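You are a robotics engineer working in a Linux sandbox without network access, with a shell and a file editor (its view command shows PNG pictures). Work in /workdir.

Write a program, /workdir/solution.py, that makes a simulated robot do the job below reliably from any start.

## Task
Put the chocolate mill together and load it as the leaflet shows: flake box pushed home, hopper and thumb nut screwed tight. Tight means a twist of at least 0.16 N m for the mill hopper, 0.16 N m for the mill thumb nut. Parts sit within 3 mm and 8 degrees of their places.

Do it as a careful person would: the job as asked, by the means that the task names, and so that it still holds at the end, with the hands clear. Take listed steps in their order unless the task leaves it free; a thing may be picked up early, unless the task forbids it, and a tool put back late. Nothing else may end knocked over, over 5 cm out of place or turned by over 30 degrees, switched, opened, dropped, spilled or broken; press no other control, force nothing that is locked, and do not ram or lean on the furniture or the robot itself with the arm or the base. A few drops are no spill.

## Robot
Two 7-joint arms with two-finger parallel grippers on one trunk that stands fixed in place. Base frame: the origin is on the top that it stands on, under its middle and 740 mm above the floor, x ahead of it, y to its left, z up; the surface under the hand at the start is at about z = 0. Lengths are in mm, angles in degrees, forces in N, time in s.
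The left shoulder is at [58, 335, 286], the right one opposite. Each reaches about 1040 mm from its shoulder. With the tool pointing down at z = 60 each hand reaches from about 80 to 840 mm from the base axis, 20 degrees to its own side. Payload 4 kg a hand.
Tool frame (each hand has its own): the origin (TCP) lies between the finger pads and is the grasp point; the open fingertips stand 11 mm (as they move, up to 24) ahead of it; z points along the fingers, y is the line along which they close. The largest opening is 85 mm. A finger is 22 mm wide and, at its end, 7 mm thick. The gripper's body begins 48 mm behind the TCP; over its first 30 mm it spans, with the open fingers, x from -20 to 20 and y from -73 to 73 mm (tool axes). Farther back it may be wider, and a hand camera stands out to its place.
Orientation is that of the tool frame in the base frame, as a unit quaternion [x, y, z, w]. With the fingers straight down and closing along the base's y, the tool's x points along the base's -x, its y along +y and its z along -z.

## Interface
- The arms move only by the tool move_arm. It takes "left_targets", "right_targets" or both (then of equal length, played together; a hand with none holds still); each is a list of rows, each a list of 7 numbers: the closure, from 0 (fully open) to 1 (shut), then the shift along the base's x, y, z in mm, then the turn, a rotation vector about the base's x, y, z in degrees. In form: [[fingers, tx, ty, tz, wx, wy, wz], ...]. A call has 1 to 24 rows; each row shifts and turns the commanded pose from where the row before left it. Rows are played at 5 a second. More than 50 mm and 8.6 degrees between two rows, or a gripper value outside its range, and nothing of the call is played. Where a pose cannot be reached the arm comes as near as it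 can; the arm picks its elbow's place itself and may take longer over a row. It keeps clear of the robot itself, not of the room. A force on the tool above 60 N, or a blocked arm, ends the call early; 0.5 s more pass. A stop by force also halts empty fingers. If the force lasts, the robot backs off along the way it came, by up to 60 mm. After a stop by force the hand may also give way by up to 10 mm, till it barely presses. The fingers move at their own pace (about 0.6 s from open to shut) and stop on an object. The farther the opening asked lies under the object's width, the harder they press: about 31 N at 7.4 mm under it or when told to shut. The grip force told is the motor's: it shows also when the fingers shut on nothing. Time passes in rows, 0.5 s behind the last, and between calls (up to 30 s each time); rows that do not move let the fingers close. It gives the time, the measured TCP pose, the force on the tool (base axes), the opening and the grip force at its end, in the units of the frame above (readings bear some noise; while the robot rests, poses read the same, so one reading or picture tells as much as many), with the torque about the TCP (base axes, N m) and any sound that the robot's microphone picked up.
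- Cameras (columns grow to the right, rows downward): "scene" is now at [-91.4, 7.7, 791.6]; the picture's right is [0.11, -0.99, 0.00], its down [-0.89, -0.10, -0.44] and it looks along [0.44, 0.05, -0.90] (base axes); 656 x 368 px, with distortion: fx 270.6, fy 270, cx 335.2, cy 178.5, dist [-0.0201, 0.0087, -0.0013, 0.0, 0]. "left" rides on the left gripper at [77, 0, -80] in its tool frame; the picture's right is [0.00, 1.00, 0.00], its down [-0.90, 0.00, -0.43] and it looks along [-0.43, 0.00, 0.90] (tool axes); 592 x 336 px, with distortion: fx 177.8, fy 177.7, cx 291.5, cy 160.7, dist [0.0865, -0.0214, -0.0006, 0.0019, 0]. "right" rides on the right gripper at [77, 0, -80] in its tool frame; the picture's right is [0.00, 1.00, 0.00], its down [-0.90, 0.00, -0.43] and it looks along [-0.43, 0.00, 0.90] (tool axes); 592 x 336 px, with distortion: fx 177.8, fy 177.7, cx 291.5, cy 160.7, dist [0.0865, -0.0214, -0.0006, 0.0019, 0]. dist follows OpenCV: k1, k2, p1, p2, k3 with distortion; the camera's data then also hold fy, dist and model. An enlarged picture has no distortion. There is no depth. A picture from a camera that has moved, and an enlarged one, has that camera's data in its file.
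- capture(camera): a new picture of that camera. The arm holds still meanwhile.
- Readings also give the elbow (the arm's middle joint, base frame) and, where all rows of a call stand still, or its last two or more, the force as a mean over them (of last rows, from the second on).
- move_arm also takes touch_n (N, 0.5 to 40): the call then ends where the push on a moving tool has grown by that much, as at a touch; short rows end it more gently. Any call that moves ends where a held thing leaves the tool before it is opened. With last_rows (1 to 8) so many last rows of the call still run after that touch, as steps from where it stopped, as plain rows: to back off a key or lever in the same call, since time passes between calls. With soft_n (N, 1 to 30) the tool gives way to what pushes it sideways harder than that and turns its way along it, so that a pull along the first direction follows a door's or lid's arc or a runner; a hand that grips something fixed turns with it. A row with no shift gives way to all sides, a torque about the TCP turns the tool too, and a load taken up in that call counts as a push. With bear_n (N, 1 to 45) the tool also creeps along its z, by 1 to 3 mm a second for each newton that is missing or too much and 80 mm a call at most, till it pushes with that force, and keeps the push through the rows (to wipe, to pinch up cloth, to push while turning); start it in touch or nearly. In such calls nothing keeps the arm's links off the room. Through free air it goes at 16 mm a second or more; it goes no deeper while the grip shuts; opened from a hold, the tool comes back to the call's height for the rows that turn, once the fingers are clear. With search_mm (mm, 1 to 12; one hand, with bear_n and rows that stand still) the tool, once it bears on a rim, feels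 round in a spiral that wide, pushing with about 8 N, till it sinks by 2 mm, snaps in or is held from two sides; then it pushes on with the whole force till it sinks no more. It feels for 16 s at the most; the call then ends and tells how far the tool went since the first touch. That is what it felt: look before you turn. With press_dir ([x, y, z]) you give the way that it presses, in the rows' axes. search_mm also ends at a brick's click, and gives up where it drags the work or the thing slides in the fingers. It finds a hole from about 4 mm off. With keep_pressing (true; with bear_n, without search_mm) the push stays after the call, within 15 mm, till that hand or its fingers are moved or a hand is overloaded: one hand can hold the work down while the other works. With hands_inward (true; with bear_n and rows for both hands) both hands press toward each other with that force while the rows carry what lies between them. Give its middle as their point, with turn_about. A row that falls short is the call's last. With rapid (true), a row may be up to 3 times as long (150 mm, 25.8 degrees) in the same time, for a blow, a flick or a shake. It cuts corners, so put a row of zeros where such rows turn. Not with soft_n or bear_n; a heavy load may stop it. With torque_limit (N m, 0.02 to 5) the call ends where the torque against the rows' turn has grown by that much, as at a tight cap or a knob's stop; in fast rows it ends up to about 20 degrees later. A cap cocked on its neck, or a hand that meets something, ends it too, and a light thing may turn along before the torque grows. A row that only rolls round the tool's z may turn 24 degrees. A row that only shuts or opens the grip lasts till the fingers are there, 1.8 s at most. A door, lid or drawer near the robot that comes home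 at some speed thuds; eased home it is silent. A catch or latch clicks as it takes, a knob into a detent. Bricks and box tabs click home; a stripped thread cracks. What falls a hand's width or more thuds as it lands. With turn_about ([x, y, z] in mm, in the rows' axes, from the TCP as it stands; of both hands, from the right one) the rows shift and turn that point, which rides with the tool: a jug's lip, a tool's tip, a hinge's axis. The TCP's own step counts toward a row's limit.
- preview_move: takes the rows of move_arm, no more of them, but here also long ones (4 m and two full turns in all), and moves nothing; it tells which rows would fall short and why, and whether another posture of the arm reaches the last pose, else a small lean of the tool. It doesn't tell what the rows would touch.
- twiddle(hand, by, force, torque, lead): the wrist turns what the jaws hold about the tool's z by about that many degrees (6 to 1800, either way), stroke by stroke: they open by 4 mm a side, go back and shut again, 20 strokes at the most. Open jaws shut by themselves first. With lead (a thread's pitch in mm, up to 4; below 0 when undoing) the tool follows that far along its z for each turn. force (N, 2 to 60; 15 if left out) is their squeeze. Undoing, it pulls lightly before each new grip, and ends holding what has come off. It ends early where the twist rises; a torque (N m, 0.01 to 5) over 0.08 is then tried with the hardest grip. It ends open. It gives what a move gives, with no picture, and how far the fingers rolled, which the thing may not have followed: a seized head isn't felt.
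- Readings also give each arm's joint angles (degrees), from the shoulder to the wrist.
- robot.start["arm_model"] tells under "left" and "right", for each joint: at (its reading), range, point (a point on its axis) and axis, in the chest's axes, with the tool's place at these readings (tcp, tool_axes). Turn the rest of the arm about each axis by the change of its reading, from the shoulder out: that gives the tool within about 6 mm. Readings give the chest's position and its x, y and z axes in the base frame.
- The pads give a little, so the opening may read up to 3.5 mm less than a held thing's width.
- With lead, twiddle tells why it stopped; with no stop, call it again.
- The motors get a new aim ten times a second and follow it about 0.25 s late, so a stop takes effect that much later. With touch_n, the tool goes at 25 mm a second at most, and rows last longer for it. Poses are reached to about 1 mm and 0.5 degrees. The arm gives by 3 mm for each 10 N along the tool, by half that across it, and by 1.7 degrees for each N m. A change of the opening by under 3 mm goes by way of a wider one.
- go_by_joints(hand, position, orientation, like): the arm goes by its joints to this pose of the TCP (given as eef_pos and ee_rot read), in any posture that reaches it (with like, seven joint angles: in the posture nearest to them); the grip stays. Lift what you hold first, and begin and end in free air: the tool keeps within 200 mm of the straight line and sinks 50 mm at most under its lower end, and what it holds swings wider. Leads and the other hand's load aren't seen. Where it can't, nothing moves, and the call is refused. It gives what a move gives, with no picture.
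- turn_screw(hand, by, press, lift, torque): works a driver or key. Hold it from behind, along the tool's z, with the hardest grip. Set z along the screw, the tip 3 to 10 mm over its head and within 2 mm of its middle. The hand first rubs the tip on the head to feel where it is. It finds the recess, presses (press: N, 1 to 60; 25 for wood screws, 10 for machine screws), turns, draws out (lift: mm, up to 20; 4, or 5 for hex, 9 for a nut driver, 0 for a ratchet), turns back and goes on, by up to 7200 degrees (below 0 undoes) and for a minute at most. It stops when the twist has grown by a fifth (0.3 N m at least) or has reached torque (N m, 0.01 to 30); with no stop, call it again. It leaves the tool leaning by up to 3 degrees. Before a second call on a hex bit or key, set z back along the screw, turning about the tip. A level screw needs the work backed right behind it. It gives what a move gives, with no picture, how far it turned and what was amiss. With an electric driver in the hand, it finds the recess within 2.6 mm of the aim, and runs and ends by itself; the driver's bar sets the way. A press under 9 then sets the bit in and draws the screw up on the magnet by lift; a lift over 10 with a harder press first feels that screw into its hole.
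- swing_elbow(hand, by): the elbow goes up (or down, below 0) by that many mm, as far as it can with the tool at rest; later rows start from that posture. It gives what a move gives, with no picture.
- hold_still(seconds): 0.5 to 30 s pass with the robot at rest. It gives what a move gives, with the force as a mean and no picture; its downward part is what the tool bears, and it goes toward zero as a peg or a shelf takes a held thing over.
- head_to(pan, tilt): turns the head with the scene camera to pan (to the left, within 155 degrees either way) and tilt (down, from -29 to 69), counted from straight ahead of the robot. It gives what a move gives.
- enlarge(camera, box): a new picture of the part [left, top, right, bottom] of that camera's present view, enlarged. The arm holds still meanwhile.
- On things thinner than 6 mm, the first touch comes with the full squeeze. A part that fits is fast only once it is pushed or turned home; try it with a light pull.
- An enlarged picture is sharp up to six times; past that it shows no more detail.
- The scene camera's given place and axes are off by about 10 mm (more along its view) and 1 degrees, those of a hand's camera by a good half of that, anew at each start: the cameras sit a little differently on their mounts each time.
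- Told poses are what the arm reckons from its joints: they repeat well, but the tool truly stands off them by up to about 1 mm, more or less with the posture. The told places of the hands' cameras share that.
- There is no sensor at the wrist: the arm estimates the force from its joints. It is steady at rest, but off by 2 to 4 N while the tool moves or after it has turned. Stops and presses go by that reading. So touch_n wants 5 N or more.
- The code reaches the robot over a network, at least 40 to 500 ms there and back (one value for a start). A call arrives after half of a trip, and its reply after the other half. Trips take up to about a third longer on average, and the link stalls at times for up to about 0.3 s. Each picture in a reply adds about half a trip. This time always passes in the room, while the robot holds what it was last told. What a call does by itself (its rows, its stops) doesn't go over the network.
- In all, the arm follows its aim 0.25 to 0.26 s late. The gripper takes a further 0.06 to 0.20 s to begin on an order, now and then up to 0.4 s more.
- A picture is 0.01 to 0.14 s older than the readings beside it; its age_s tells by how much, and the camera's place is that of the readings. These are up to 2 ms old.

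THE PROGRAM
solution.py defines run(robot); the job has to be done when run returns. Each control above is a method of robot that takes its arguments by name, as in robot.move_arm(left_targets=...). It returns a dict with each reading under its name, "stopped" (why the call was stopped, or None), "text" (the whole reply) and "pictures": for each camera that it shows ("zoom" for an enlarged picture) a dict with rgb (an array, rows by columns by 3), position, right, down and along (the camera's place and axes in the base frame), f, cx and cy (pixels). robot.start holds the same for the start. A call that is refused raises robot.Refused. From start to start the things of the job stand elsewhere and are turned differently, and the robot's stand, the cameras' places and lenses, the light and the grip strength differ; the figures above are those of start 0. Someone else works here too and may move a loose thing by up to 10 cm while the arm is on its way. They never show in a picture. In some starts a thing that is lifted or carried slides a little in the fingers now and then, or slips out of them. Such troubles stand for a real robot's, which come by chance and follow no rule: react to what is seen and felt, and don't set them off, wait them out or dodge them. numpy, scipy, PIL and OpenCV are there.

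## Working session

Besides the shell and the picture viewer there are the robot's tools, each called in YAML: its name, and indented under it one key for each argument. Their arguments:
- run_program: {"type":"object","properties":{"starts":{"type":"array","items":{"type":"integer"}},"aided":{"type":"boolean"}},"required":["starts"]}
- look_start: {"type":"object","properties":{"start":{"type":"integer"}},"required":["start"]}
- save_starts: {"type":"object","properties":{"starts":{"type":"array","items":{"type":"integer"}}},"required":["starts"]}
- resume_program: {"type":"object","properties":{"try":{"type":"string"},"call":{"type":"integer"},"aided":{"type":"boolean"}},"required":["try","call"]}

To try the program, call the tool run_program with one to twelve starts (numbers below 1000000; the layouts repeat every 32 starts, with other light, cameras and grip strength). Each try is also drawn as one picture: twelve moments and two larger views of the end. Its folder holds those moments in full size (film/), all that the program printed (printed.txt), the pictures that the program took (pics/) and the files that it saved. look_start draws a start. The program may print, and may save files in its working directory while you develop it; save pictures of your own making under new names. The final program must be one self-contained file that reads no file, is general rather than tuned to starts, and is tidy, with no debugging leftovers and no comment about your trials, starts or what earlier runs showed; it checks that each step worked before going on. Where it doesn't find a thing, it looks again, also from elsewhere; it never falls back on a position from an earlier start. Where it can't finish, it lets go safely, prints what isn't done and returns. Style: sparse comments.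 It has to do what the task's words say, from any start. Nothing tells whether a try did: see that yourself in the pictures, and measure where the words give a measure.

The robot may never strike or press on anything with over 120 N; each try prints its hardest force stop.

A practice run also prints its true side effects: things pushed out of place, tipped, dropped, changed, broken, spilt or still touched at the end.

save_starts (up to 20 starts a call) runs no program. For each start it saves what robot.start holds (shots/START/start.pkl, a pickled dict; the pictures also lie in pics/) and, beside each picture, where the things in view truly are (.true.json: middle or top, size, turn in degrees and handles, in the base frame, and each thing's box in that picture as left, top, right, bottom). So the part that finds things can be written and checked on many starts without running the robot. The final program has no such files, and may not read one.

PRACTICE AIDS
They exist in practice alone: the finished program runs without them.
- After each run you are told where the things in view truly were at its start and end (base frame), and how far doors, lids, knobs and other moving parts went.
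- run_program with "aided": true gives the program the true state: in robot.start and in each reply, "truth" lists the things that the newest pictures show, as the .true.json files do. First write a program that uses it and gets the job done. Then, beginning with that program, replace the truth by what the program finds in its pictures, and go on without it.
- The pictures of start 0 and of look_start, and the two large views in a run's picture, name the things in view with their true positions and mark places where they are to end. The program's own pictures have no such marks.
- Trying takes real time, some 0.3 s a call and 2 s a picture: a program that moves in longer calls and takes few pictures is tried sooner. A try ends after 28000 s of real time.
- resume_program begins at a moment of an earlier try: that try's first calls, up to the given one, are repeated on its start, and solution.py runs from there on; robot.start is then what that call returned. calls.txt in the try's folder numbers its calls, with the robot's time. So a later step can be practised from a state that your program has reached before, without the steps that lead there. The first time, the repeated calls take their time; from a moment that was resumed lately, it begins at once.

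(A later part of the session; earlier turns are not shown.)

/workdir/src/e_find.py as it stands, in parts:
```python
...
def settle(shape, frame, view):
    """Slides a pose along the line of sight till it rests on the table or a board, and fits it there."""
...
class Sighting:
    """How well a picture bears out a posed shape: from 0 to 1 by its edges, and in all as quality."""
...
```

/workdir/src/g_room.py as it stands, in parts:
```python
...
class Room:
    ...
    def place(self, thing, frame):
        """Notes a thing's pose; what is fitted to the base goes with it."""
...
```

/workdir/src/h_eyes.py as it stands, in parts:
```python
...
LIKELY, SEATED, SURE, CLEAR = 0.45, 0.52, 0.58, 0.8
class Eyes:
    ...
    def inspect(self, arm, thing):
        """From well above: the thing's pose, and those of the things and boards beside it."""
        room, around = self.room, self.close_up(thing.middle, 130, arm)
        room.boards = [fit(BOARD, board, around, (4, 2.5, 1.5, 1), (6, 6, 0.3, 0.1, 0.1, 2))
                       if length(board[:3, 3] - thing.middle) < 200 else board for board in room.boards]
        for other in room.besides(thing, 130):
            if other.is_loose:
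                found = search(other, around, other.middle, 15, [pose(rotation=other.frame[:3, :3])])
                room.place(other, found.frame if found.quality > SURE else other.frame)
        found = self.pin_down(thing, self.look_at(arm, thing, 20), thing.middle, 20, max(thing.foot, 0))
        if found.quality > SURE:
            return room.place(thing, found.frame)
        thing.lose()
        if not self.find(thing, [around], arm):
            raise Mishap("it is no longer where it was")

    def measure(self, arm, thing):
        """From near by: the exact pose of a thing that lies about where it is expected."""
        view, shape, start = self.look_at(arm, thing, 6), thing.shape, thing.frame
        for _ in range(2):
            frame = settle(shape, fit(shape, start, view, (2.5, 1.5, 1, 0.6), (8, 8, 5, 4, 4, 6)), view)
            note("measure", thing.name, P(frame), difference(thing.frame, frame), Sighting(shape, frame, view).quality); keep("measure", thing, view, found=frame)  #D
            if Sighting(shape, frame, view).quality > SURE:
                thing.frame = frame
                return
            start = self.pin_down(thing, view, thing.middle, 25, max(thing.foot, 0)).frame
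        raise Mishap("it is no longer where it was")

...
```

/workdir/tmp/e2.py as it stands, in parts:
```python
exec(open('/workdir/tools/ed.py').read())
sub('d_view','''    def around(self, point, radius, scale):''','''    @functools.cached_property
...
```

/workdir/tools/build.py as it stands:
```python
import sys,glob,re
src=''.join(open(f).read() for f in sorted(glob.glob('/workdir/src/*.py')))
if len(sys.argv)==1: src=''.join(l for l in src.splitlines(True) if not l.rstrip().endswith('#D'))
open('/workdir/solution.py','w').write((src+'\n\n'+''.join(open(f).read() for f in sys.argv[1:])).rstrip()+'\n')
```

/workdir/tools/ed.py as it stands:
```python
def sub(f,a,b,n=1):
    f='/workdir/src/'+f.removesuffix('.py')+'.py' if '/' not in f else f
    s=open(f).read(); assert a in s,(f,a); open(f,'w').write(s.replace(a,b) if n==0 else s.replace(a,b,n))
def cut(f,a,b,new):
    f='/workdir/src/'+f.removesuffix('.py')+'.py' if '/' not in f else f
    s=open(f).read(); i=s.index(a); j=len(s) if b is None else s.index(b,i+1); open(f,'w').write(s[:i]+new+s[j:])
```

```bash
cd /workdir && cat tmp/m1.py; OMP_NUM_THREADS=1 timeout 550 python3 tmp/m1.py | tail -60 | cut -c1-150
```

```text
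exec(open('/workdir/tools/lib.py').read())
S=sorted(map(int,os.listdir('/workdir/shots')),key=lambda n:(n%32,n))
if len(sys.argv)>1: S=list(map(int,sys.argv[1:]))
for n in S:
    st,tr=shot(n); room,eyes=world(st); t=time.time(); eyes.map_table(); lf=tr['chocolate mill leaflet']
    c=apply(room.leaflet,(0,148,0)); B=[np.array(t['centre'][:2]) for k,t in tr.items() if 'board' in k]
    print(n,'skew %.0f'%heading(room.walls[2][0]),[round(w[1]) for w in room.walls],'leaf err',(c-lf['centre'])[:2].round(),round(wrapped(heading(room.leaflet[:3,0])-lf['yaw'])),'lf skew',round(lf['yaw']+90),'to far',round(room.walls[2][1]-np.array(lf['centre'])@room.walls[2][0]),'boards',len(B),[round(min(length(b[:2,3]-x) for x in B)) for b in room.boards])
0 skew 0 [585, 610, 735] leaf err [-35.   5.] 0 lf skew -4 to far 119 boards 2 [10, 14]
32 skew 1 [570, 600, 745] leaf err [-18.  20.] 0 lf skew -4 to far 130 boards 2 [20, 16]
64 skew 0 [605, 590, 740] leaf err [-32. -13.] 0 lf skew -4 to far 124 boards 2 [11, 17]
96 skew 0 [560, 610, 725] leaf err [-39.  17.] 0 lf skew -4 to far 109 boards 2 [16, 16]
1 skew 0 [565, 595, 655] leaf err [-10.  11.] 1 lf skew 0 to far 133 boards 2 [21, 14]
33 skew 0 [565, 625, 665] leaf err [-10.  25.] 0 lf skew 0 to far 143 boards 2 [24, 28]
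65 skew 1 [585, 595, 670] leaf err [-7. 11.] 1 lf skew 0 to far 148 boards 2 [23, 16]
97 skew 0 [590, 590, 660] leaf err [-9. -2.] 1 lf skew 0 to far 138 boards 2 [18, 14]
2 skew -45 [290, 870, 535] leaf err [-21.   9.] 0 lf skew -44 to far 121 boards 2 [8, 15]
34 skew -46 [275, 900, 535] leaf err [-23.  16.] 0 lf skew -44 to far 124 boards 2 [5, 6]
66 skew -44 [275, 915, 555] leaf err [ 2. 20.] 3 lf skew -44 to far 134 boards 2 [12, 18]
98 skew -44 [275, 890, 535] leaf err [-12.  17.] 1 lf skew -44 to far 117 boards 2 [4, 8]
130 skew -45 [260, 925, 560] leaf err [ 9. 13.] 2 lf skew -44 to far 146 boards 2 [19, 27]
162 skew -45 [290, 860, 535] leaf err [-24.  18.] 1 lf skew -44 to far 121 boards 2 [5, 20]
3 skew 0 [700, 470, 755] leaf err [-14. -19.] 0 lf skew 5 to far 137 boards 2 [24, 19]
35 skew 0 [695, 495, 750] leaf err [-22.   2.] 0 lf skew 5 to far 133 boards 2 [4, 7]
67 skew 1 [675, 460, 700] leaf err [-54.   4.] 0 lf skew 5 to far 84 boards 2 [11, 20]
99 skew 2 [765, 485, 790] leaf err [  7. -37.] 1 lf skew 5 to far 175 boards 2 [13, 36]
4 skew -0 [480, 705, 655] leaf err [-17.  -6.] 0 lf skew 2 to far 143 boards 2 [9, 10]
36 skew 0 [475, 680, 615] leaf err [-45.  -3.] 0 lf skew 2 to far 102 boards 2 [13, 18]
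68 skew 1 [505, 640, 610] leaf err [-48. -32.] 1 lf skew 2 to far 95 boards 2 [27, 34]
100 skew -0 [500, 660, 625] leaf err [-39. -25.] 0 lf skew 2 to far 113 boards 1 [582, 22]
5 skew 0 [635, 530, 750] leaf err [-21.  -5.] 0 lf skew 0 to far 123 boards 2 [6, 8]
37 skew 2 [670, 505, 735] leaf err [-30.  -7.] 2 lf skew 0 to far 111 boards 2 [16, 17]
69 skew -1 [625, 540, 720] leaf err [-45.  -9.] -1 lf skew 0 to far 92 boards 2 [21, 13]
101 skew 0 [665, 535, 770] leaf err [-5. -8.] 0 lf skew 0 to far 144 boards 2 [27, 17]
6 skew 0 [610, 575, 740] leaf err [-31. -14.] 0 lf skew 0 to far 109 boards 2 [12, 16]
38 skew 0 [560, 640, 755] leaf err [-10.  20.] -1 lf skew 0 to far 124 boards 2 [24, 33]
70 skew 0 [580, 575, 730] leaf err [-32.  -9.] -1 lf skew 0 to far 99 boards 2 [8, 4]
7 skew 0 [715, 445, 585] leaf err [-28.  18.] 1 lf skew 0 to far 116 boards 1 [596, 15]
39 skew 0 [725, 425, 585] leaf err [-19.   8.] 2 lf skew 0 to far 116 boards 1 [585, 9]
71 skew 0 [705, 430, 590] leaf err [-26.  30.] 0 lf skew 0 to far 119 boards 1 [612, 24]
8 skew 0 [650, 495, 725] leaf err [-35.  24.] 1 lf skew -2 to far 99 boards 2 [16, 22]
40 skew 0 [705, 500, 785] leaf err [  8. -11.] 0 lf skew -2 to far 158 boards 2 [28, 30]
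72 skew -0 [675, 470, 710] leaf err [-47.  -6.] 0 lf skew -2 to far 82 boards 2 [17, 19]
9 skew 0 [730, 430, 590] leaf err [-23.  -1.] 1 lf skew 1 to far 136 boards 1 [552, 2]
41 skew -0 [720, 450, 585] leaf err [-23.   7.] 1 lf skew 1 to far 129 boards 1 [563, 7]
73 skew -0 [715, 445, 580] leaf err [-34.   2.] 0 lf skew 1 to far 124 boards 1 [558, 14]
10 skew -0 [365, 815, 635] leaf err [-32.   8.] 0 lf skew 2 to far 147 boards 2 [11]
42 skew -0 [370, 810, 655] leaf err [-16.   5.] 0 lf skew 2 to far 167 boards 2 [10]
74 skew -0 [400, 770, 630] leaf err [-35. -26.] -1 lf skew 2 to far 142 boards 2 [24]
11 skew 0 [415, 780, 750] leaf err [-24. -16.] -1 lf skew -1 to far 127 boards 2 [23, 14]
43 skew -0 [355, 815, 730] leaf err [-32.  11.] -2 lf skew -1 to far 108 boards 2 [16, 15]
75 skew -1 [370, 795, 750] leaf err [-14.  -4.] -2 lf skew -1 to far 130 boards 2 [9, 18]
12 skew 0 [430, 735, 695] leaf err [-22.  -2.] 0 lf skew 0 to far 133 boards 2 [5, 8]
44 skew -0 [415, 755, 690] leaf err [-28.   5.] -1 lf skew 0 to far 129 boards 2 [7, 9]
76 skew 0 [445, 745, 710] leaf err [-13.   8.] 0 lf skew 0 to far 147 boards 2 [13, 7]
13 skew -1 [660, 520, 735] leaf err [-37.   9.] -1 lf skew 0 to far 108 boards 2 [14, 16]
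45 skew 0 [670, 460, 715] leaf err [-44.   9.] 0 lf skew 0 to far 93 boards 2 [9, 14]
77 skew 0 [690, 480, 720] leaf err [-43.  -8.] 1 lf skew 0 to far 96 boards 2 [16, 16]
14 skew 0 [665, 505, 730] leaf err [-36.   9.] 0 lf skew 0 to far 106 boards 2 [13, 11]
46 skew 0 [685, 470, 730] leaf err [-32. -11.] 0 lf skew 0 to far 106 boards 2 [8, 11]
78 skew -0 [710, 490, 760] leaf err [-6. -9.] 0 lf skew 0 to far 134 boards 2 [23, 17]
15 skew -1 [635, 535, 690] leaf err [-30. -18.] -1 lf skew 1 to far 116 boards 2 [15, 15]
47 skew -1 [625, 530, 680] leaf err [-33. -16.] -1 lf skew 1 to far 106 boards 2 [15, 15]
79 skew 0 [610, 555, 700] leaf err [-21.  14.] 0 lf skew 1 to far 127 boards 2 [16, 15]
```

```bash
cd /workdir && cat > tmp/e3.py <<'EOF'
exec(open('/workdir/tools/ed.py').read())
sub('h_eyes','''        if found.quality > SURE:
            return room.place(thing, found.frame)''','''        if found.quality > SEATED:
            return room.place(thing, found.frame)''')
sub('h_eyes','''        for _ in range(2):
            frame = settle(''','''        for enough in (SURE, SEATED):
            frame = settle(''')
sub('h_eyes','''            if Sighting(shape, frame, view).quality > SURE:
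                thing.frame = frame''','''            if Sighting(shape, frame, view).quality > enough:
                thing.frame = frame''')
EOF
python3 tmp/e3.py; python3 tools/build.py tools/dev.py; cat tmp/s1.py; OMP_NUM_THREADS=1 timeout 560 python3 tmp/s1.py | tail -20 | cut -c1-200
```

```text
exec(open('/workdir/tools/sim.py').read())
for n in map(int,sys.argv[1:]):
    t=time.time(); sim,w=scene(n); print(n,play(sim,w),sim.rows,round(time.time()-t),flush=True)
```

run_program:
  starts: [14,15,32,34,42,43,44,45,46,47,64,65]
  aided: true

```text
start 14: the program ran to its end; ended at 927 s after 424 calls; force stops 0; side effects: none; picture: runs/019_start14/film.png
truly, at the start (base frame, mm): chocolate mill base middle [257.0, -109.0, 77.0], turned -15.0 degrees; mill flake box middle [354.0, 278.0, 26.0], turned -90.0 degrees; grating disc middle [413.0, -86.0, 9.0], turned 132.0 degrees; white chocolate wheel middle [422.0, -400.0, 13.0], turned 59.0 degrees; mill press plate middle [255.0, -387.0, 34.0], turned 149.0 degrees; mill crank middle [291.0, -209.0, 13.0], turned -7.0 degrees; mill hopper middle [473.0, 153.0, 32.0], turned -104.0 degrees; mill thumb nut middle [462.0, -307.0, 8.0], turned 135.0 degrees; marble crank board middle [258.0, -342.0, 4.0], turned -100.0 degrees; chocolate mill leaflet middle [624.0, -177.0, 133.0], turned -90.0 degrees; marble disc board middle [397.0, 197.0, 4.0], turned -93.0 degrees
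truly, at the end (base frame, mm): chocolate mill base middle [257.0, -109.0, 77.0], turned -15.0 degrees; mill flake box middle [259.0, -100.0, 34.0], turned -15.0 degrees; grating disc middle [263.0, -87.0, 71.0], turned 156.0 degrees; white chocolate wheel middle [263.0, -87.0, 77.0], turned 119.0 degrees; mill press plate middle [262.0, -87.0, 116.0], turned -106.0 degrees; mill crank middle [291.0, -96.0, 151.0], turned -17.0 degrees; mill hopper middle [263.0, -87.0, 88.0], turned -147.0 degrees; mill thumb nut middle [263.0, -87.0, 151.0], turned -129.0 degrees
hopper: it slipped out of the fingers
crank: it lies otherwise than it seemed
crank: it slipped out of the fingers
crank: it slipped out of the fingers
thumb nut: it slipped out of the fingers
The mill is assembled and loaded.
real 1332 cpu 72 began 02:19:10

start 15: the program ran to its end; ended at 658 s after 287 calls; force stops 0; side effects: none; picture: runs/019_start15/film.png
truly, at the start (base frame, mm): chocolate mill base middle [288.0, -116.0, 77.0], turned 1.0 degrees; mill flake box middle [199.0, 131.0, 26.0], turned -137.0 degrees; grating disc middle [173.0, 302.0, 17.0], turned -54.0 degrees; white chocolate wheel middle [175.0, -26.0, 13.0], turned 33.0 degrees; mill press plate middle [262.0, -325.0, 34.0], turned 118.0 degrees; mill crank middle [435.0, -443.0, 30.0], turned 27.0 degrees; mill hopper middle [464.0, 310.0, 24.0], turned -177.0 degrees; mill thumb nut middle [393.0, 13.0, 8.0], turned -178.0 degrees; chocolate mill leaflet middle [573.0, -70.0, 133.0], turned -89.0 degrees; marble crank board middle [354.0, -359.0, 4.0], turned -88.0 degrees; marble disc board middle [240.0, 211.0, 4.0], turned -96.0 degrees
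truly, at the end (base frame, mm): chocolate mill base middle [288.0, -117.0, 77.0], turned 1.0 degrees; mill flake box middle [289.0, -108.0, 34.0], turned 1.0 degrees; grating disc middle [288.0, -94.0, 71.0], turned -36.0 degrees; white chocolate wheel middle [288.0, -94.0, 77.0], turned 56.0 degrees; mill press plate middle [287.0, -94.0, 116.0], turned 90.0 degrees; mill crank middle [318.0, -94.0, 151.0], turned 0.0 degrees; mill hopper middle [288.0, -94.0, 88.0], turned 127.0 degrees; mill thumb nut middle [288.0, -94.0, 151.0], turned 177.0 degrees
The mill is assembled and loaded.
real 985 cpu 48 began 02:18:47

start 32: the program ran to its end; ended at 712 s after 286 calls; force stops 0; side effects: none; picture: runs/019_start32/film.png
truly, at the start (base frame, mm): chocolate mill base middle [234.0, -21.0, 77.0], turned 42.0 degrees; mill flake box middle [342.0, 184.0, 23.0], turned -88.0 degrees; grating disc middle [394.0, 427.0, 9.0], turned 24.0 degrees; white chocolate wheel middle [250.0, -412.0, 13.0], turned -40.0 degrees; mill press plate middle [559.0, -331.0, 26.0], turned -71.0 degrees; mill crank middle [233.0, -270.0, 26.0], turned -33.0 degrees; mill hopper middle [100.0, 217.0, 24.0], turned 73.0 degrees; mill thumb nut middle [394.0, -423.0, 8.0], turned -73.0 degrees; chocolate mill leaflet middle [616.0, -34.0, 133.0], turned -94.0 degrees; marble crank board middle [368.0, -264.0, 4.0], turned -90.0 degrees; marble disc board middle [269.0, 306.0, 4.0], turned -93.0 degrees
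truly, at the end (base frame, mm): chocolate mill base middle [234.0, -21.0, 77.0], turned 43.0 degrees; mill flake box middle [229.0, -14.0, 34.0], turned 43.0 degrees; grating disc middle [219.0, -4.0, 71.0], turned -50.0 degrees; white chocolate wheel middle [219.0, -5.0, 77.0], turned -126.0 degrees; mill press plate middle [218.0, -4.0, 116.0], turned 42.0 degrees; mill crank middle [241.0, 16.0, 151.0], turned 41.0 degrees; mill hopper middle [219.0, -4.0, 88.0], turned -48.0 degrees; mill thumb nut middle [219.0, -4.0, 151.0], turned -1.0 degrees
The mill is assembled and loaded.
real 1066 cpu 49 began 02:18:46

start 34: the program ran to its end; ended at 422 s after 355 calls; force stops 0; side effects: none; picture: runs/019_start34/film.png
truly, at the start (base frame, mm): chocolate mill base middle [279.0, 129.0, 77.0], turned -35.0 degrees; mill flake box middle [366.0, 312.0, 26.0], turned 66.0 degrees; grating disc middle [520.0, 322.0, 17.0], turned -55.0 degrees; white chocolate wheel middle [321.0, -51.0, 13.0], turned 17.0 degrees; mill press plate middle [49.0, -175.0, 34.0], turned -128.0 degrees; mill crank middle [229.0, -16.0, 13.0], turned -36.0 degrees; mill hopper middle [533.0, 443.0, 29.0], turned 71.0 degrees; mill thumb nut middle [143.0, 174.0, 8.0], turned -116.0 degrees; chocolate mill leaflet middle [549.0, -37.0, 133.0], turned -134.0 degrees; marble disc board middle [453.0, 352.0, 4.0], turned -119.0 degrees; marble crank board middle [145.0, -144.0, 4.0], turned -142.0 degrees
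truly, at the end (base frame, mm): chocolate mill base middle [279.0, 129.0, 77.0], turned -35.0 degrees; mill flake box middle [285.0, 136.0, 34.0], turned -35.0 degrees; grating disc middle [417.0, 298.0, 17.0], turned 52.0 degrees; white chocolate wheel middle [321.0, -51.0, 13.0], turned 17.0 degrees; mill press plate middle [49.0, -175.0, 34.0], turned -128.0 degrees; mill crank middle [229.0, -16.0, 13.0], turned -36.0 degrees; mill hopper middle [533.0, 443.0, 29.0], turned 71.0 degrees; mill thumb nut middle [143.0, 174.0, 8.0], turned -116.0 degrees
grating disc: it slipped out of the fingers
grating disc: it slipped out of the fingers
grating disc: it is no longer where it was
grating disc: it is no longer where it was
grating disc: it is no longer where it was
grating disc: it is no longer where it was
grating disc: it is no longer where it was
grating disc: it is no longer where it was
grating disc: it is no longer where it was
grating disc: it is no longer where it was
grating disc: it is no longer where it was
Not fitted: grating disc, hopper, chocolate wheel, press plate, crank, thumb nut
real 727 cpu 117 began 02:19:32

start 42: the program ran to its end; ended at 775 s after 335 calls; force stops 0; side effects: none; picture: runs/019_start42/film.png
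truly, at the start (base frame, mm): chocolate mill base middle [203.0, 157.0, 77.0], turned -102.0 degrees; mill flake box middle [239.0, 299.0, 18.0], turned 84.0 degrees; grating disc middle [270.0, 596.0, 17.0], turned -1.0 degrees; white chocolate wheel middle [142.0, 28.0, 13.0], turned 85.0 degrees; mill press plate middle [146.0, -171.0, 34.0], turned -54.0 degrees; mill crank middle [426.0, -60.0, 22.0], turned 168.0 degrees; mill hopper middle [207.0, 467.0, 32.0], turned 104.0 degrees; mill thumb nut middle [332.0, -105.0, 16.0], turned -11.0 degrees; chocolate mill leaflet middle [490.0, 198.0, 133.0], turned -88.0 degrees; marble disc board middle [230.0, 505.0, 4.0], turned -102.0 degrees; marble crank board middle [230.0, -103.0, 4.0], turned -117.0 degrees
truly, at the end (base frame, mm): chocolate mill base middle [203.0, 157.0, 77.0], turned -102.0 degrees; mill flake box middle [211.0, 155.0, 34.0], turned -102.0 degrees; grating disc middle [225.0, 153.0, 71.0], turned -88.0 degrees; white chocolate wheel middle [223.0, 153.0, 77.0], turned 77.0 degrees; mill press plate middle [225.0, 153.0, 116.0], turned -12.0 degrees; mill crank middle [219.0, 123.0, 151.0], turned -103.0 degrees; mill hopper middle [225.0, 152.0, 88.0], turned 33.0 degrees; mill thumb nut middle [225.0, 152.0, 151.0], turned 25.0 degrees
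The mill is assembled and loaded.
real 1180 cpu 62 began 02:18:47

start 43: the program ran to its end; ended at 638 s after 249 calls; force stops 0; side effects: none; picture: runs/019_start43/film.png
truly, at the start (base frame, mm): chocolate mill base middle [244.0, 172.0, 77.0], turned 77.0 degrees; mill flake box middle [446.0, 252.0, 18.0], turned 87.0 degrees; grating disc middle [649.0, 502.0, 9.0], turned 54.0 degrees; white chocolate wheel middle [525.0, -194.0, 13.0], turned -136.0 degrees; mill press plate middle [414.0, -233.0, 26.0], turned -126.0 degrees; mill crank middle [189.0, -44.0, 22.0], turned 72.0 degrees; mill hopper middle [163.0, 563.0, 32.0], turned 125.0 degrees; mill thumb nut middle [383.0, 340.0, 8.0], turned -119.0 degrees; marble crank board middle [368.0, -64.0, 4.0], turned -90.0 degrees; chocolate mill leaflet middle [623.0, 146.0, 133.0], turned -91.0 degrees; marble disc board middle [248.0, 491.0, 4.0], turned -86.0 degrees
truly, at the end (base frame, mm): chocolate mill base middle [244.0, 172.0, 77.0], turned 77.0 degrees; mill flake box middle [236.0, 174.0, 34.0], turned 77.0 degrees; grating disc middle [222.0, 176.0, 71.0], turned -53.0 degrees; white chocolate wheel middle [221.0, 176.0, 77.0], turned -68.0 degrees; mill press plate middle [222.0, 176.0, 116.0], turned -104.0 degrees; mill crank middle [229.0, 206.0, 151.0], turned 75.0 degrees; mill hopper middle [222.0, 177.0, 88.0], turned 22.0 degrees; mill thumb nut middle [222.0, 177.0, 151.0], turned -155.0 degrees
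The mill is assembled and loaded.
real 943 cpu 41 began 02:19:35

start 44: the program ran to its end; ended at 615 s after 247 calls; force stops 0; side effects: none; picture: runs/019_start44/film.png
truly, at the start (base frame, mm): chocolate mill base middle [344.0, 207.0, 77.0], turned -3.0 degrees; mill flake box middle [346.0, 449.0, 26.0], turned 60.0 degrees; grating disc middle [191.0, 124.0, 9.0], turned 78.0 degrees; white chocolate wheel middle [149.0, 18.0, 13.0], turned 161.0 degrees; mill press plate middle [218.0, -195.0, 34.0], turned -116.0 degrees; mill crank middle [378.0, -218.0, 30.0], turned 122.0 degrees; mill hopper middle [274.0, 601.0, 24.0], turned 55.0 degrees; mill thumb nut middle [291.0, -126.0, 16.0], turned -8.0 degrees; chocolate mill leaflet middle [562.0, 108.0, 133.0], turned -90.0 degrees; marble crank board middle [309.0, -150.0, 4.0], turned -112.0 degrees; marble disc board middle [256.0, 437.0, 4.0], turned -77.0 degrees
truly, at the end (base frame, mm): chocolate mill base middle [344.0, 207.0, 77.0], turned -3.0 degrees; mill flake box middle [345.0, 216.0, 34.0], turned -3.0 degrees; grating disc middle [344.0, 229.0, 71.0], turned 68.0 degrees; white chocolate wheel middle [344.0, 229.0, 77.0], turned 160.0 degrees; mill press plate middle [344.0, 230.0, 116.0], turned -4.0 degrees; mill crank middle [374.0, 228.0, 151.0], turned -4.0 degrees; mill hopper middle [345.0, 230.0, 88.0], turned -8.0 degrees; mill thumb nut middle [345.0, 230.0, 151.0], turned 8.0 degrees
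grating disc: it lies otherwise than it seemed
The mill is assembled and loaded.
real 920 cpu 41 began 02:19:36

start 45: the program ran to its end; ended at 629 s after 271 calls; force stops 0; side effects: none; picture: runs/019_start45/film.png
truly, at the start (base frame, mm): chocolate mill base middle [215.0, -45.0, 77.0], turned -9.0 degrees; mill flake box middle [517.0, 293.0, 18.0], turned -56.0 degrees; grating disc middle [363.0, -111.0, 9.0], turned -15.0 degrees; white chocolate wheel middle [285.0, -180.0, 13.0], turned -9.0 degrees; mill crank middle [512.0, -496.0, 22.0], turned -176.0 degrees; mill hopper middle [202.0, 204.0, 24.0], turned -43.0 degrees; mill thumb nut middle [282.0, -319.0, 16.0], turned -134.0 degrees; chocolate mill leaflet middle [624.0, -176.0, 133.0], turned -90.0 degrees; marble crank board middle [387.0, -343.0, 4.0], turned -79.0 degrees; marble disc board middle [368.0, 171.0, 4.0], turned -90.0 degrees
truly, at the end (base frame, mm): chocolate mill base middle [215.0, -44.0, 77.0], turned -9.0 degrees; mill flake box middle [217.0, -36.0, 34.0], turned -9.0 degrees; grating disc middle [219.0, -22.0, 71.0], turned 26.0 degrees; white chocolate wheel middle [219.0, -22.0, 77.0], turned -6.0 degrees; mill press plate middle [218.0, -22.0, 116.0], turned -100.0 degrees; mill crank middle [248.0, -27.0, 151.0], turned -10.0 degrees; mill hopper middle [219.0, -22.0, 88.0], turned -50.0 degrees; mill thumb nut middle [219.0, -22.0, 151.0], turned -122.0 degrees
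press plate: it is no longer where it was
The mill is assembled and loaded.
real 956 cpu 50 began 02:19:35

start 46: the program ran to its end; ended at 914 s after 405 calls; force stops 0; side effects: none; picture: runs/019_start46/film.png
truly, at the start (base frame, mm): chocolate mill base middle [257.0, -109.0, 77.0], turned -15.0 degrees; mill flake box middle [354.0, 278.0, 26.0], turned -90.0 degrees; grating disc middle [413.0, -86.0, 9.0], turned 132.0 degrees; white chocolate wheel middle [422.0, -400.0, 13.0], turned 59.0 degrees; mill press plate middle [255.0, -387.0, 34.0], turned 149.0 degrees; mill crank middle [291.0, -209.0, 13.0], turned -7.0 degrees; mill hopper middle [473.0, 153.0, 32.0], turned -104.0 degrees; mill thumb nut middle [462.0, -307.0, 8.0], turned 135.0 degrees; chocolate mill leaflet middle [624.0, -177.0, 133.0], turned -90.0 degrees; marble disc board middle [397.0, 197.0, 4.0], turned -93.0 degrees; marble crank board middle [258.0, -342.0, 4.0], turned -100.0 degrees
truly, at the end (base frame, mm): chocolate mill base middle [257.0, -109.0, 77.0], turned -15.0 degrees; mill flake box middle [259.0, -100.0, 34.0], turned -15.0 degrees; grating disc middle [263.0, -86.0, 71.0], turned 149.0 degrees; white chocolate wheel middle [263.0, -86.0, 77.0], turned 111.0 degrees; mill press plate middle [263.0, -86.0, 116.0], turned -106.0 degrees; mill crank middle [291.0, -95.0, 151.0], turned -18.0 degrees; mill hopper middle [263.0, -87.0, 88.0], turned -135.0 degrees; mill thumb nut middle [263.0, -87.0, 151.0], turned 142.0 degrees
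flake box: the left arm finds no clear way
flake box: the right hand can't place it as it holds it
flake box: the right hand can't place it as it holds it
crank: it lies otherwise than it seemed
crank: it lies otherwise than it seemed
crank: it slipped out of the fingers
crank: it slipped out of the fingers
crank: it slipped out of the fingers
The mill is assembled and loaded.
real 1337 cpu 106 began 02:19:08

start 47: the program ran to its end; ended at 722 s after 281 calls; force stops 0; side effects: none; picture: runs/019_start47/film.png
truly, at the start (base frame, mm): chocolate mill base middle [288.0, -116.0, 77.0], turned 1.0 degrees; mill flake box middle [199.0, 131.0, 26.0], turned -137.0 degrees; grating disc middle [173.0, 302.0, 17.0], turned -54.0 degrees; white chocolate wheel middle [175.0, -26.0, 13.0], turned 33.0 degrees; mill press plate middle [262.0, -325.0, 34.0], turned 118.0 degrees; mill crank middle [435.0, -443.0, 30.0], turned 27.0 degrees; mill hopper middle [464.0, 310.0, 24.0], turned -177.0 degrees; mill thumb nut middle [393.0, 13.0, 8.0], turned -178.0 degrees; chocolate mill leaflet middle [573.0, -70.0, 133.0], turned -89.0 degrees; marble crank board middle [354.0, -359.0, 4.0], turned -88.0 degrees; marble disc board middle [240.0, 211.0, 4.0], turned -96.0 degrees
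truly, at the end (base frame, mm): chocolate mill base middle [288.0, -116.0, 77.0], turned 1.0 degrees; mill flake box middle [289.0, -108.0, 34.0], turned 0.0 degrees; grating disc middle [288.0, -94.0, 71.0], turned 63.0 degrees; white chocolate wheel middle [288.0, -94.0, 77.0], turned 47.0 degrees; mill press plate middle [287.0, -94.0, 116.0], turned 90.0 degrees; mill crank middle [318.0, -94.0, 151.0], turned -1.0 degrees; mill hopper middle [288.0, -94.0, 88.0], turned 124.0 degrees; mill thumb nut middle [288.0, -94.0, 151.0], turned 167.0 degrees
The mill is assembled and loaded.
real 1076 cpu 46 began 02:19:09

start 64: the program ran to its end; ended at 793 s after 338 calls; force stops 0; side effects: none; picture: runs/019_start64/film.png
truly, at the start (base frame, mm): chocolate mill base middle [234.0, -21.0, 77.0], turned 42.0 degrees; mill flake box middle [342.0, 184.0, 23.0], turned -88.0 degrees; grating disc middle [394.0, 427.0, 9.0], turned 24.0 degrees; white chocolate wheel middle [250.0, -412.0, 13.0], turned -40.0 degrees; mill press plate middle [559.0, -331.0, 26.0], turned -71.0 degrees; mill crank middle [233.0, -270.0, 26.0], turned -33.0 degrees; mill hopper middle [100.0, 217.0, 24.0], turned 73.0 degrees; mill thumb nut middle [394.0, -423.0, 8.0], turned -73.0 degrees; chocolate mill leaflet middle [616.0, -34.0, 133.0], turned -94.0 degrees; marble disc board middle [269.0, 306.0, 4.0], turned -93.0 degrees; marble crank board middle [368.0, -264.0, 4.0], turned -90.0 degrees
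truly, at the end (base frame, mm): chocolate mill base middle [234.0, -21.0, 77.0], turned 43.0 degrees; mill flake box middle [228.0, -15.0, 34.0], turned 43.0 degrees; grating disc middle [218.0, -4.0, 71.0], turned -45.0 degrees; mill press plate middle [218.0, -4.0, 116.0], turned 43.0 degrees; mill crank middle [240.0, 16.0, 151.0], turned 42.0 degrees; mill hopper middle [218.0, -4.0, 88.0], turned 162.0 degrees; mill thumb nut middle [218.0, -4.0, 151.0], turned -11.0 degrees
hopper: it caught on its way down
crank: it slipped out of the fingers
The mill is assembled and loaded.
real 1187 cpu 64 began 02:19:09

start 65: the program ran to its end; ended at 738 s after 273 calls; force stops 0; side effects: none; picture: runs/019_start65/film.png
truly, at the start (base frame, mm): chocolate mill base middle [224.0, -40.0, 77.0], turned -54.0 degrees; mill flake box middle [328.0, 267.0, 26.0], turned 113.0 degrees; grating disc middle [436.0, 389.0, 9.0], turned -151.0 degrees; white chocolate wheel middle [199.0, -335.0, 21.0], turned 10.0 degrees; mill press plate middle [268.0, -453.0, 26.0], turned -86.0 degrees; mill crank middle [471.0, -254.0, 22.0], turned 174.0 degrees; mill hopper middle [180.0, 121.0, 24.0], turned 100.0 degrees; mill thumb nut middle [319.0, 145.0, 8.0], turned 107.0 degrees; chocolate mill leaflet middle [522.0, 33.0, 133.0], turned -90.0 degrees; marble crank board middle [268.0, -264.0, 4.0], turned -90.0 degrees; marble disc board middle [277.0, 312.0, 4.0], turned -77.0 degrees
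truly, at the end (base frame, mm): chocolate mill base middle [224.0, -40.0, 77.0], turned -55.0 degrees; mill flake box middle [231.0, -36.0, 34.0], turned -54.0 degrees; grating disc middle [241.0, -27.0, 71.0], turned 133.0 degrees; mill press plate middle [242.0, -27.0, 116.0], turned -55.0 degrees; mill crank middle [259.0, -52.0, 151.0], turned -56.0 degrees; mill hopper middle [242.0, -27.0, 88.0], turned 91.0 degrees; mill thumb nut middle [242.0, -27.0, 151.0], turned 68.0 degrees
The mill is assembled and loaded.
real 1102 cpu 56 began 02:18:46
```

```bash
cd /workdir && ls runs | tail -14 | tr '\n' ' '; grep -v "   # " runs/019_start34/out.txt | sed -n '/SEAT flake/,$p' | cut -c1-190 | head -70
```

```text
016_start40 016_start41 019_start14 019_start15 019_start32 019_start34 019_start42 019_start43 019_start44 019_start45 019_start46 019_start47 019_start64 019_start65  119.4 SEAT flake box [ 0.46 -0.29 -0.1   0.16  0.14  0.44] 0.79
 125.7 pin grating disc [519.84 322.22   8.65] yaw -0.0 tilt 0.3 0.76
 125.7 GRIP grating disc left 17.80 -0.60 [519.69 322.29  41.16] yaw -0.0 tilt 179.7
 127.6 measure grating disc [520.54 322.28   8.  ] yaw 0.0 tilt 0.0 [ 0.71  0.06 -0.65  0.13  0.26  0.  ] 0.77
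 137.2 SETBACK grating disc it slipped out of the fingers
 138.4 base [291.74 148.13  -0.14] yaw -35.6 tilt 0.1 [-0.41 -0.08 -0.03  0.06  0.03 -0.21] 0.70
 138.4 SEAT grating disc [ 0.22 -0.1  11.52 -0.02 -0.12 -0.  ] 0.33
 142.3 base [291.5  147.79   0.3 ] yaw -35.5 tilt 0.1 [-0.24 -0.34  0.43 -0.09  0.02  0.11] 0.73
 142.3 SEAT grating disc [ 0.32  0.64 12.99  0.13 -0.06  0.01] 0.35
 146.1 leads grating disc [(0.66, [463.0, 243.0]), (0.41, [187.0, -28.0]), (0.28, [210.0, -64.0]), (0.25, [402.0, 424.0])]
 146.1 pin grating disc [473.85 241.96   5.82] yaw -0.0 tilt 0.1 0.73
 149.2 pin grating disc [473.31 241.61   8.15] yaw -0.0 tilt 0.1 0.73
 149.2 GRIP grating disc left 17.80 -0.60 [473.31 241.67  40.66] yaw -15.0 tilt 179.9
 150.9 measure grating disc [473.45 241.69   8.  ] yaw -0.0 tilt 0.0 [ 0.14  0.08 -0.15  0.1   0.    0.  ] 0.78
 158.6 SETBACK grating disc it slipped out of the fingers
 159.9 base [291.75 148.39  -0.03] yaw -35.4 tilt 0.1 [ 0.25  0.6  -0.32  0.09 -0.02  0.03] 0.69
 159.9 SEAT grating disc [ 0.16 -0.19 11.85 -0.16 -0.05 -0.01] 0.31
 163.6 base [291.72 148.45   0.66] yaw -35.4 tilt 0.0 [-0.03  0.06  0.69 -0.02 -0.03  0.09] 0.74
 163.6 SEAT grating disc [ 0.46  0.63 13.03  0.08  0.02  0.  ] 0.36
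 167.1 leads grating disc [(0.52, [183.0, -23.0]), (0.3, [426.0, 254.0]), (0.24, [305.0, 222.0]), (0.21, [402.0, 423.0])]
 167.1 pin grating disc [192.27 -19.14  23.76] yaw 150.1 tilt 133.2 0.42
 167.1 pin grating disc [422.68 265.6   17.53] yaw -3.0 tilt 28.1 0.14
 167.1 pin grating disc [297.84 221.66  10.61] yaw 0.3 tilt 12.6 0.10
 173.6 leads grating disc [(0.8, [326.0, 246.0]), (0.79, [325.0, 246.0]), (0.46, [-4.0, 37.0]), (0.43, [741.0, 152.0]), (0.42, [427.0, 254.0])]
 173.6 pin grating disc [317.35 242.87  21.99] yaw 17.8 tilt 135.4 0.85
 182.7 pin grating disc [314.19 218.1   14.83] yaw -2.3 tilt 28.9 0.13
 182.7 leads grating disc [(0.31, [400.0, 423.0]), (0.29, [344.0, 322.0]), (0.27, [380.0, 302.0]), (0.15, [469.0, 318.0])]
 182.7 pin grating disc [409.3  427.4   10.62] yaw 0.8 tilt 14.0 0.15
 182.7 pin grating disc [352.03 317.58  18.35] yaw 2.9 tilt 29.2 0.16
 182.7 pin grating disc [392.85 297.98  17.43] yaw 3.6 tilt 28.9 0.09
 182.7 SETBACK grating disc it is no longer where it was
 188.2 leads grating disc [(0.36, [342.0, 324.0]), (0.3, [318.0, 242.0]), (0.24, [400.0, 423.0]), (0.19, [488.0, 310.0])]
 188.2 pin grating disc [345.69 324.08  17.2 ] yaw 4.9 tilt 30.9 0.12
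 188.2 pin grating disc [316.95 231.06  18.29] yaw -4.6 tilt 29.7 0.13
 188.2 pin grating disc [396.98 398.18  17.27] yaw -2.9 tilt 29.3 0.11
 193.0 leads grating disc [(0.8, [325.0, 246.0]), (0.8, [324.0, 246.0]), (0.5, [-2.0, 35.0]), (0.45, [739.0, 151.0]), (0.43, [-3.0, 38.0])]
 193.0 pin grating disc [317.28 242.84  22.13] yaw 17.8 tilt 135.5 0.86
 201.9 pin grating disc [323.52 220.82  13.91] yaw -4.0 tilt 28.3 0.11
 201.9 leads grating disc [(0.3, [416.0, 420.0]), (0.29, [343.0, 323.0]), (0.27, [383.0, 302.0]), (0.17, [470.0, 317.0])]
 201.9 pin grating disc [420.   433.44  10.06] yaw -0.2 tilt 15.2 0.15
 201.9 pin grating disc [352.11 321.04  15.94] yaw -1.5 tilt 32.2 0.16
 201.9 pin grating disc [392.32 297.89  17.48] yaw 3.5 tilt 28.8 0.10
 201.9 SETBACK grating disc it is no longer where it was
 207.3 leads grating disc [(0.33, [318.0, 243.0]), (0.33, [341.0, 324.0]), (0.27, [403.0, 423.0]), (0.2, [490.0, 309.0])]
 207.3 pin grating disc [315.93 232.66  17.94] yaw -0.9 tilt 27.5 0.11
 207.3 pin grating disc [348.91 313.73  16.4 ] yaw -3.0 tilt 30.5 0.14
 207.3 pin grating disc [393.33 399.85  16.48] yaw 2.7 tilt 31.8 0.13
 212.2 leads grating disc [(0.81, [324.0, 246.0]), (0.79, [325.0, 246.0]), (0.52, [-5.0, 37.0]), (0.52, [23.0, 35.0]), (0.48, [-3.0, 38.0])]
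 212.2 pin grating disc [317.04 242.81  22.35] yaw 17.8 tilt 135.5 0.84
 221.5 pin grating disc [314.24 218.1   15.95] yaw -3.0 tilt 27.6 0.12
 221.5 leads grating disc [(0.56, [11.0, 26.0]), (0.3, [404.0, 423.0]), (0.25, [344.0, 322.0]), (0.18, [470.0, 317.0])]
 221.5 pin grating disc [29.1  43.14 20.71] yaw -129.4 tilt 137.7 0.40
 221.5 pin grating disc [410.05 428.27  10.56] yaw 0.7 tilt 14.2 0.15
 221.5 pin grating disc [352.15 318.51  18.03] yaw 3.2 tilt 28.6 0.15
 221.5 SETBACK grating disc it is no longer where it was
 226.2 leads grating disc [(0.35, [341.0, 324.0]), (0.31, [317.0, 243.0]), (0.25, [402.0, 423.0]), (0.25, [490.0, 310.0])]
 226.2 pin grating disc [345.79 324.44  17.95] yaw 4.1 tilt 30.4 0.12
 226.2 pin grating disc [317.24 231.68  18.69] yaw -4.8 tilt 30.1 0.12
 226.2 pin grating disc [398.33 401.99  17.03] yaw -1.6 tilt 29.6 0.11
 231.1 leads grating disc [(0.81, [326.0, 246.0]), (0.79, [325.0, 246.0]), (0.46, [-4.0, 37.0]), (0.46, [-3.0, 36.0]), (0.45, [426.0, 253.0])]
 231.1 pin grating disc [317.26 242.83  22.1 ] yaw 17.7 tilt 135.5 0.86
 239.1 pin grating disc [313.77 218.12  14.68] yaw -3.4 tilt 28.9 0.11
 239.1 leads grating disc [(0.6, [16.0, 32.0]), (0.31, [400.0, 424.0]), (0.29, [344.0, 323.0]), (0.18, [418.0, 292.0])]
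 239.1 pin grating disc [30.39 39.61 10.84] yaw 0.2 tilt 11.9 0.32
 239.1 pin grating disc [412.84 425.75  18.35] yaw 3.5 tilt 26.0 0.15
 239.1 pin grating disc [349.04 322.91  16.11] yaw 3.0 tilt 27.3 0.15
 239.1 SETBACK grating disc it is no longer where it was
 243.8 leads grating disc [(0.5, [-52.0, 18.0]), (0.33, [341.0, 325.0]), (0.25, [401.0, 424.0]), (0.19, [491.0, 311.0])]
 243.8 pin grating disc [-16.76  21.58  19.1 ] yaw 2.7 tilt 31.9 0.30
 243.8 pin grating disc [350.54 315.84  16.5 ] yaw -3.4 tilt 29.3 0.13
```

```bash
cd /workdir && grep -H -E "BUG|REPLAN|leant" runs/019_*/out.txt | cut -c1-200 | head; for s in 64 65; do grep "SEAT" runs/019_start$s/out.txt | cut -c1-150; done; grep -B12 -A12 "caught" runs/019_start64/out.txt | cut -c1-200
```

```text
runs/019_start14/out.txt: 152.0 REPLAN left 6 [-63.6  29.1   7.8  80.3  -3.8  70.9  66.7]
 133.2 SEAT flake box [-0.49 -0.35 -0.02  0.25 -0.05  0.09] 0.85
 163.3 SEAT grating disc [-0.54  0.63 -0.29  0.03 -0.03  0.  ] 0.89
 327.0 SEAT hopper [ 0.04 -0.05 -0.01  0.23  0.   -0.02] 0.81
 387.2 SEAT chocolate wheel [ 0.13  0.33 -1.04 -0.15  0.09  0.02] 0.83
 420.2 SEAT press plate [ 0.1   0.12 -0.21  0.02 -0.16 -0.05] 0.69
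 555.1 SEAT crank [ 0.02  0.1   0.91 -0.19  8.96  0.17] 0.87
 786.9 SEAT thumb nut [-0.22 -0.11  0.54  0.03 -0.14 -0.01] 0.87
 163.2 SEAT flake box [ 0.9  -0.21 -0.01  0.14  0.11  0.32] 0.77
 204.3 SEAT grating disc [-0.6  -0.18  0.07 -0.06 -0.1   0.  ] 0.80
 328.9 SEAT hopper [ 0.04  0.38  1.35 -0.28 -0.09  0.02] 0.88
 375.3 SEAT chocolate wheel [-0.18  0.25  0.4  -0.11 -0.05  0.02] 0.73
 420.1 SEAT press plate [-0.09  0.15  0.66  0.13 -0.05  1.67] 0.62
 483.3 SEAT crank [-0.47  0.79  3.24 -2.08 10.81 -0.14] 0.84
 730.8 SEAT thumb nut [-0.06  0.32  0.06 -0.1   0.01 -0.  ] 0.88
 211.3 load hopper [ 0.06  0.29 -0.43 -0.11 -0.58 -0.  ] 0.82 (0, 0, 0)
 211.3 base [217.53  -4.44  -0.23] yaw 42.9 tilt 0.1 [-0.94  0.29  0.11 -0.1  -0.09 -0.07] 0.76
 211.3 LINE UP hopper [-0.94  0.29  0.11 -0.1  -0.09 -0.07] held [-0.   -0.21 52.47] 0.77
 212.8    # 128 move l 2  [218.1, -3.7, 214.4] F [-0.3, -1.4, 0.3] Mz 0.12 w 56.80 24.50 J [48, 15, -20, 108, 6, 57, -8] 
 213.6    # 129 move l 1  [217.1, -3.7, 214.2] F [0.4, -1.3, 0.5] Mz 0.04 w 56.80 25.10 J [48, 15, -20, 108, 6, 57, -8] 
 219.0    # 130 move l 24 {'touch_n': 7} [217.1, -3.6, 144.1] F [-0.5, 0.8, -1.4] Mz 0.02 w 56.80 25.00 J [50, 22, -18, 115, 9, 44, -12] 
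 221.3    # 131 move l 10 {'touch_n': 7} [218.4, -4.7, 125.1] F [4.0, -0.9, -1.8] Mz -0.18 w 57.30 25.20 J [51, 24, -18, 116, 10, 40, -13] ['stopped in row 8 (left hand): the force on the tool changed
 222.4    # 132 move l 4 {'touch_n': 7} [218.4, -4.7, 125.1] F [2.6, -1.4, -2.9] Mz 0.04 w 57.30 24.90 J [51, 24, -18, 116, 10, 40, -13] ['stopped in row 3 (left hand): the force on the tool changed b
 222.4 LOWERED hopper [ 0.22 -1.49  8.36]
 239.6    # 133 move l 2 {'bear_n': 8, 'search_mm': 3, 'press_dir': [0, 0, -1]} [219.2, -4.8, 123.9] F [-2.1, -2.0, 1.7] Mz -0.11 w 56.80 24.80 J [51, 25, -17, 116, 10, 41, -14] ['the left tool went s
 244.1    # 134 move l 19 {'touch_n': 7} [217.2, -1.0, 211.6] F [1.7, 0.6, -1.1] Mz 0.11 w 56.80 24.50 J [48, 16, -20, 109, 6, 57, -8] 
 244.9    # 135 move l 1 {'touch_n': 7} [216.7, -4.4, 213.3] F [-0.7, -0.9, -0.9] Mz 0.07 w 56.80 24.80 J [48, 15, -20, 109, 6, 56, -9] 
 244.9 SETBACK hopper it caught on its way down
 245.8    # 136 move l 1  [217.5, -3.5, 230.7] F [-1.9, 3.0, -2.7] Mz -0.05 w 56.80 25.20 J [47, 14, -20, 107, 5, 60, -7] 
 245.8 load hopper [ 0.16 -0.06  2.18  0.09  0.57  0.  ] 0.81 (0, 0, 0)
 245.8 base [217.54  -4.68  -0.23] yaw 43.0 tilt 0.1 [ 0.01 -0.24 -0.01 -0.    0.02  0.1 ] 0.76
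 245.8 LINE UP hopper [ 0.01 -0.24 -0.01 -0.    0.02  0.1 ] held [ 0.16 -0.27 54.64] 0.44
 247.3    # 139 move l 2  [217.5, -4.2, 215.8] F [0.4, 1.9, 0.2] Mz -0.01 w 56.80 24.30 J [48, 16, -20, 107, 6, 58, -9] 
 252.7    # 140 move l 24 {'touch_n': 7} [217.4, -3.7, 143.9] F [-0.4, -1.3, -0.6] Mz 0.25 w 56.80 25.10 J [50, 22, -19, 114, 10, 45, -12] 
 255.1    # 141 move l 9 {'touch_n': 7} [218.5, -4.6, 124.4] F [1.4, 2.1, -0.5] Mz -0.21 w 56.80 24.50 J [50, 24, -18, 116, 11, 40, -13] ['stopped in row 9 (left hand): the force on the tool changed b
 256.4    # 142 move l 3 {'touch_n': 7} [218.5, -4.6, 124.4] F [2.3, -1.7, -3.0] Mz -0.08 w 56.80 24.90 J [50, 24, -18, 116, 11, 40, -13] ['stopped in row 3 (left hand): the force on the tool changed 
 256.4 LOWERED hopper [ 0.39 -1.17  5.49]
 314.2    # 143 twid l 0 {'by': 900, 'force': 25, 'torque': 0.22, 'lead': 2.5} [218.9, -4.5, 120.1] F [0.9, -0.5, -0.9] Mz -0.24 w 71.50 0.10 J [28, 34, -50, 115, 34, 47, 79] ['fingers rolled: 706.0',
 317.8    # 144 move l 15  [219.0, -5.3, 120.6] F [-0.9, 0.5, 0.9] Mz -0.07 w 65.70 0.10 J [50, 25, -18, 116, 11, 40, -13] 
 319.5    # 145 move l 1  [218.4, -4.4, 120.4] F [-1.3, -1.7, 0.4] Mz -0.07 w 58.00 24.70 J [50, 25, -18, 117, 11, 40, -13] 
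```

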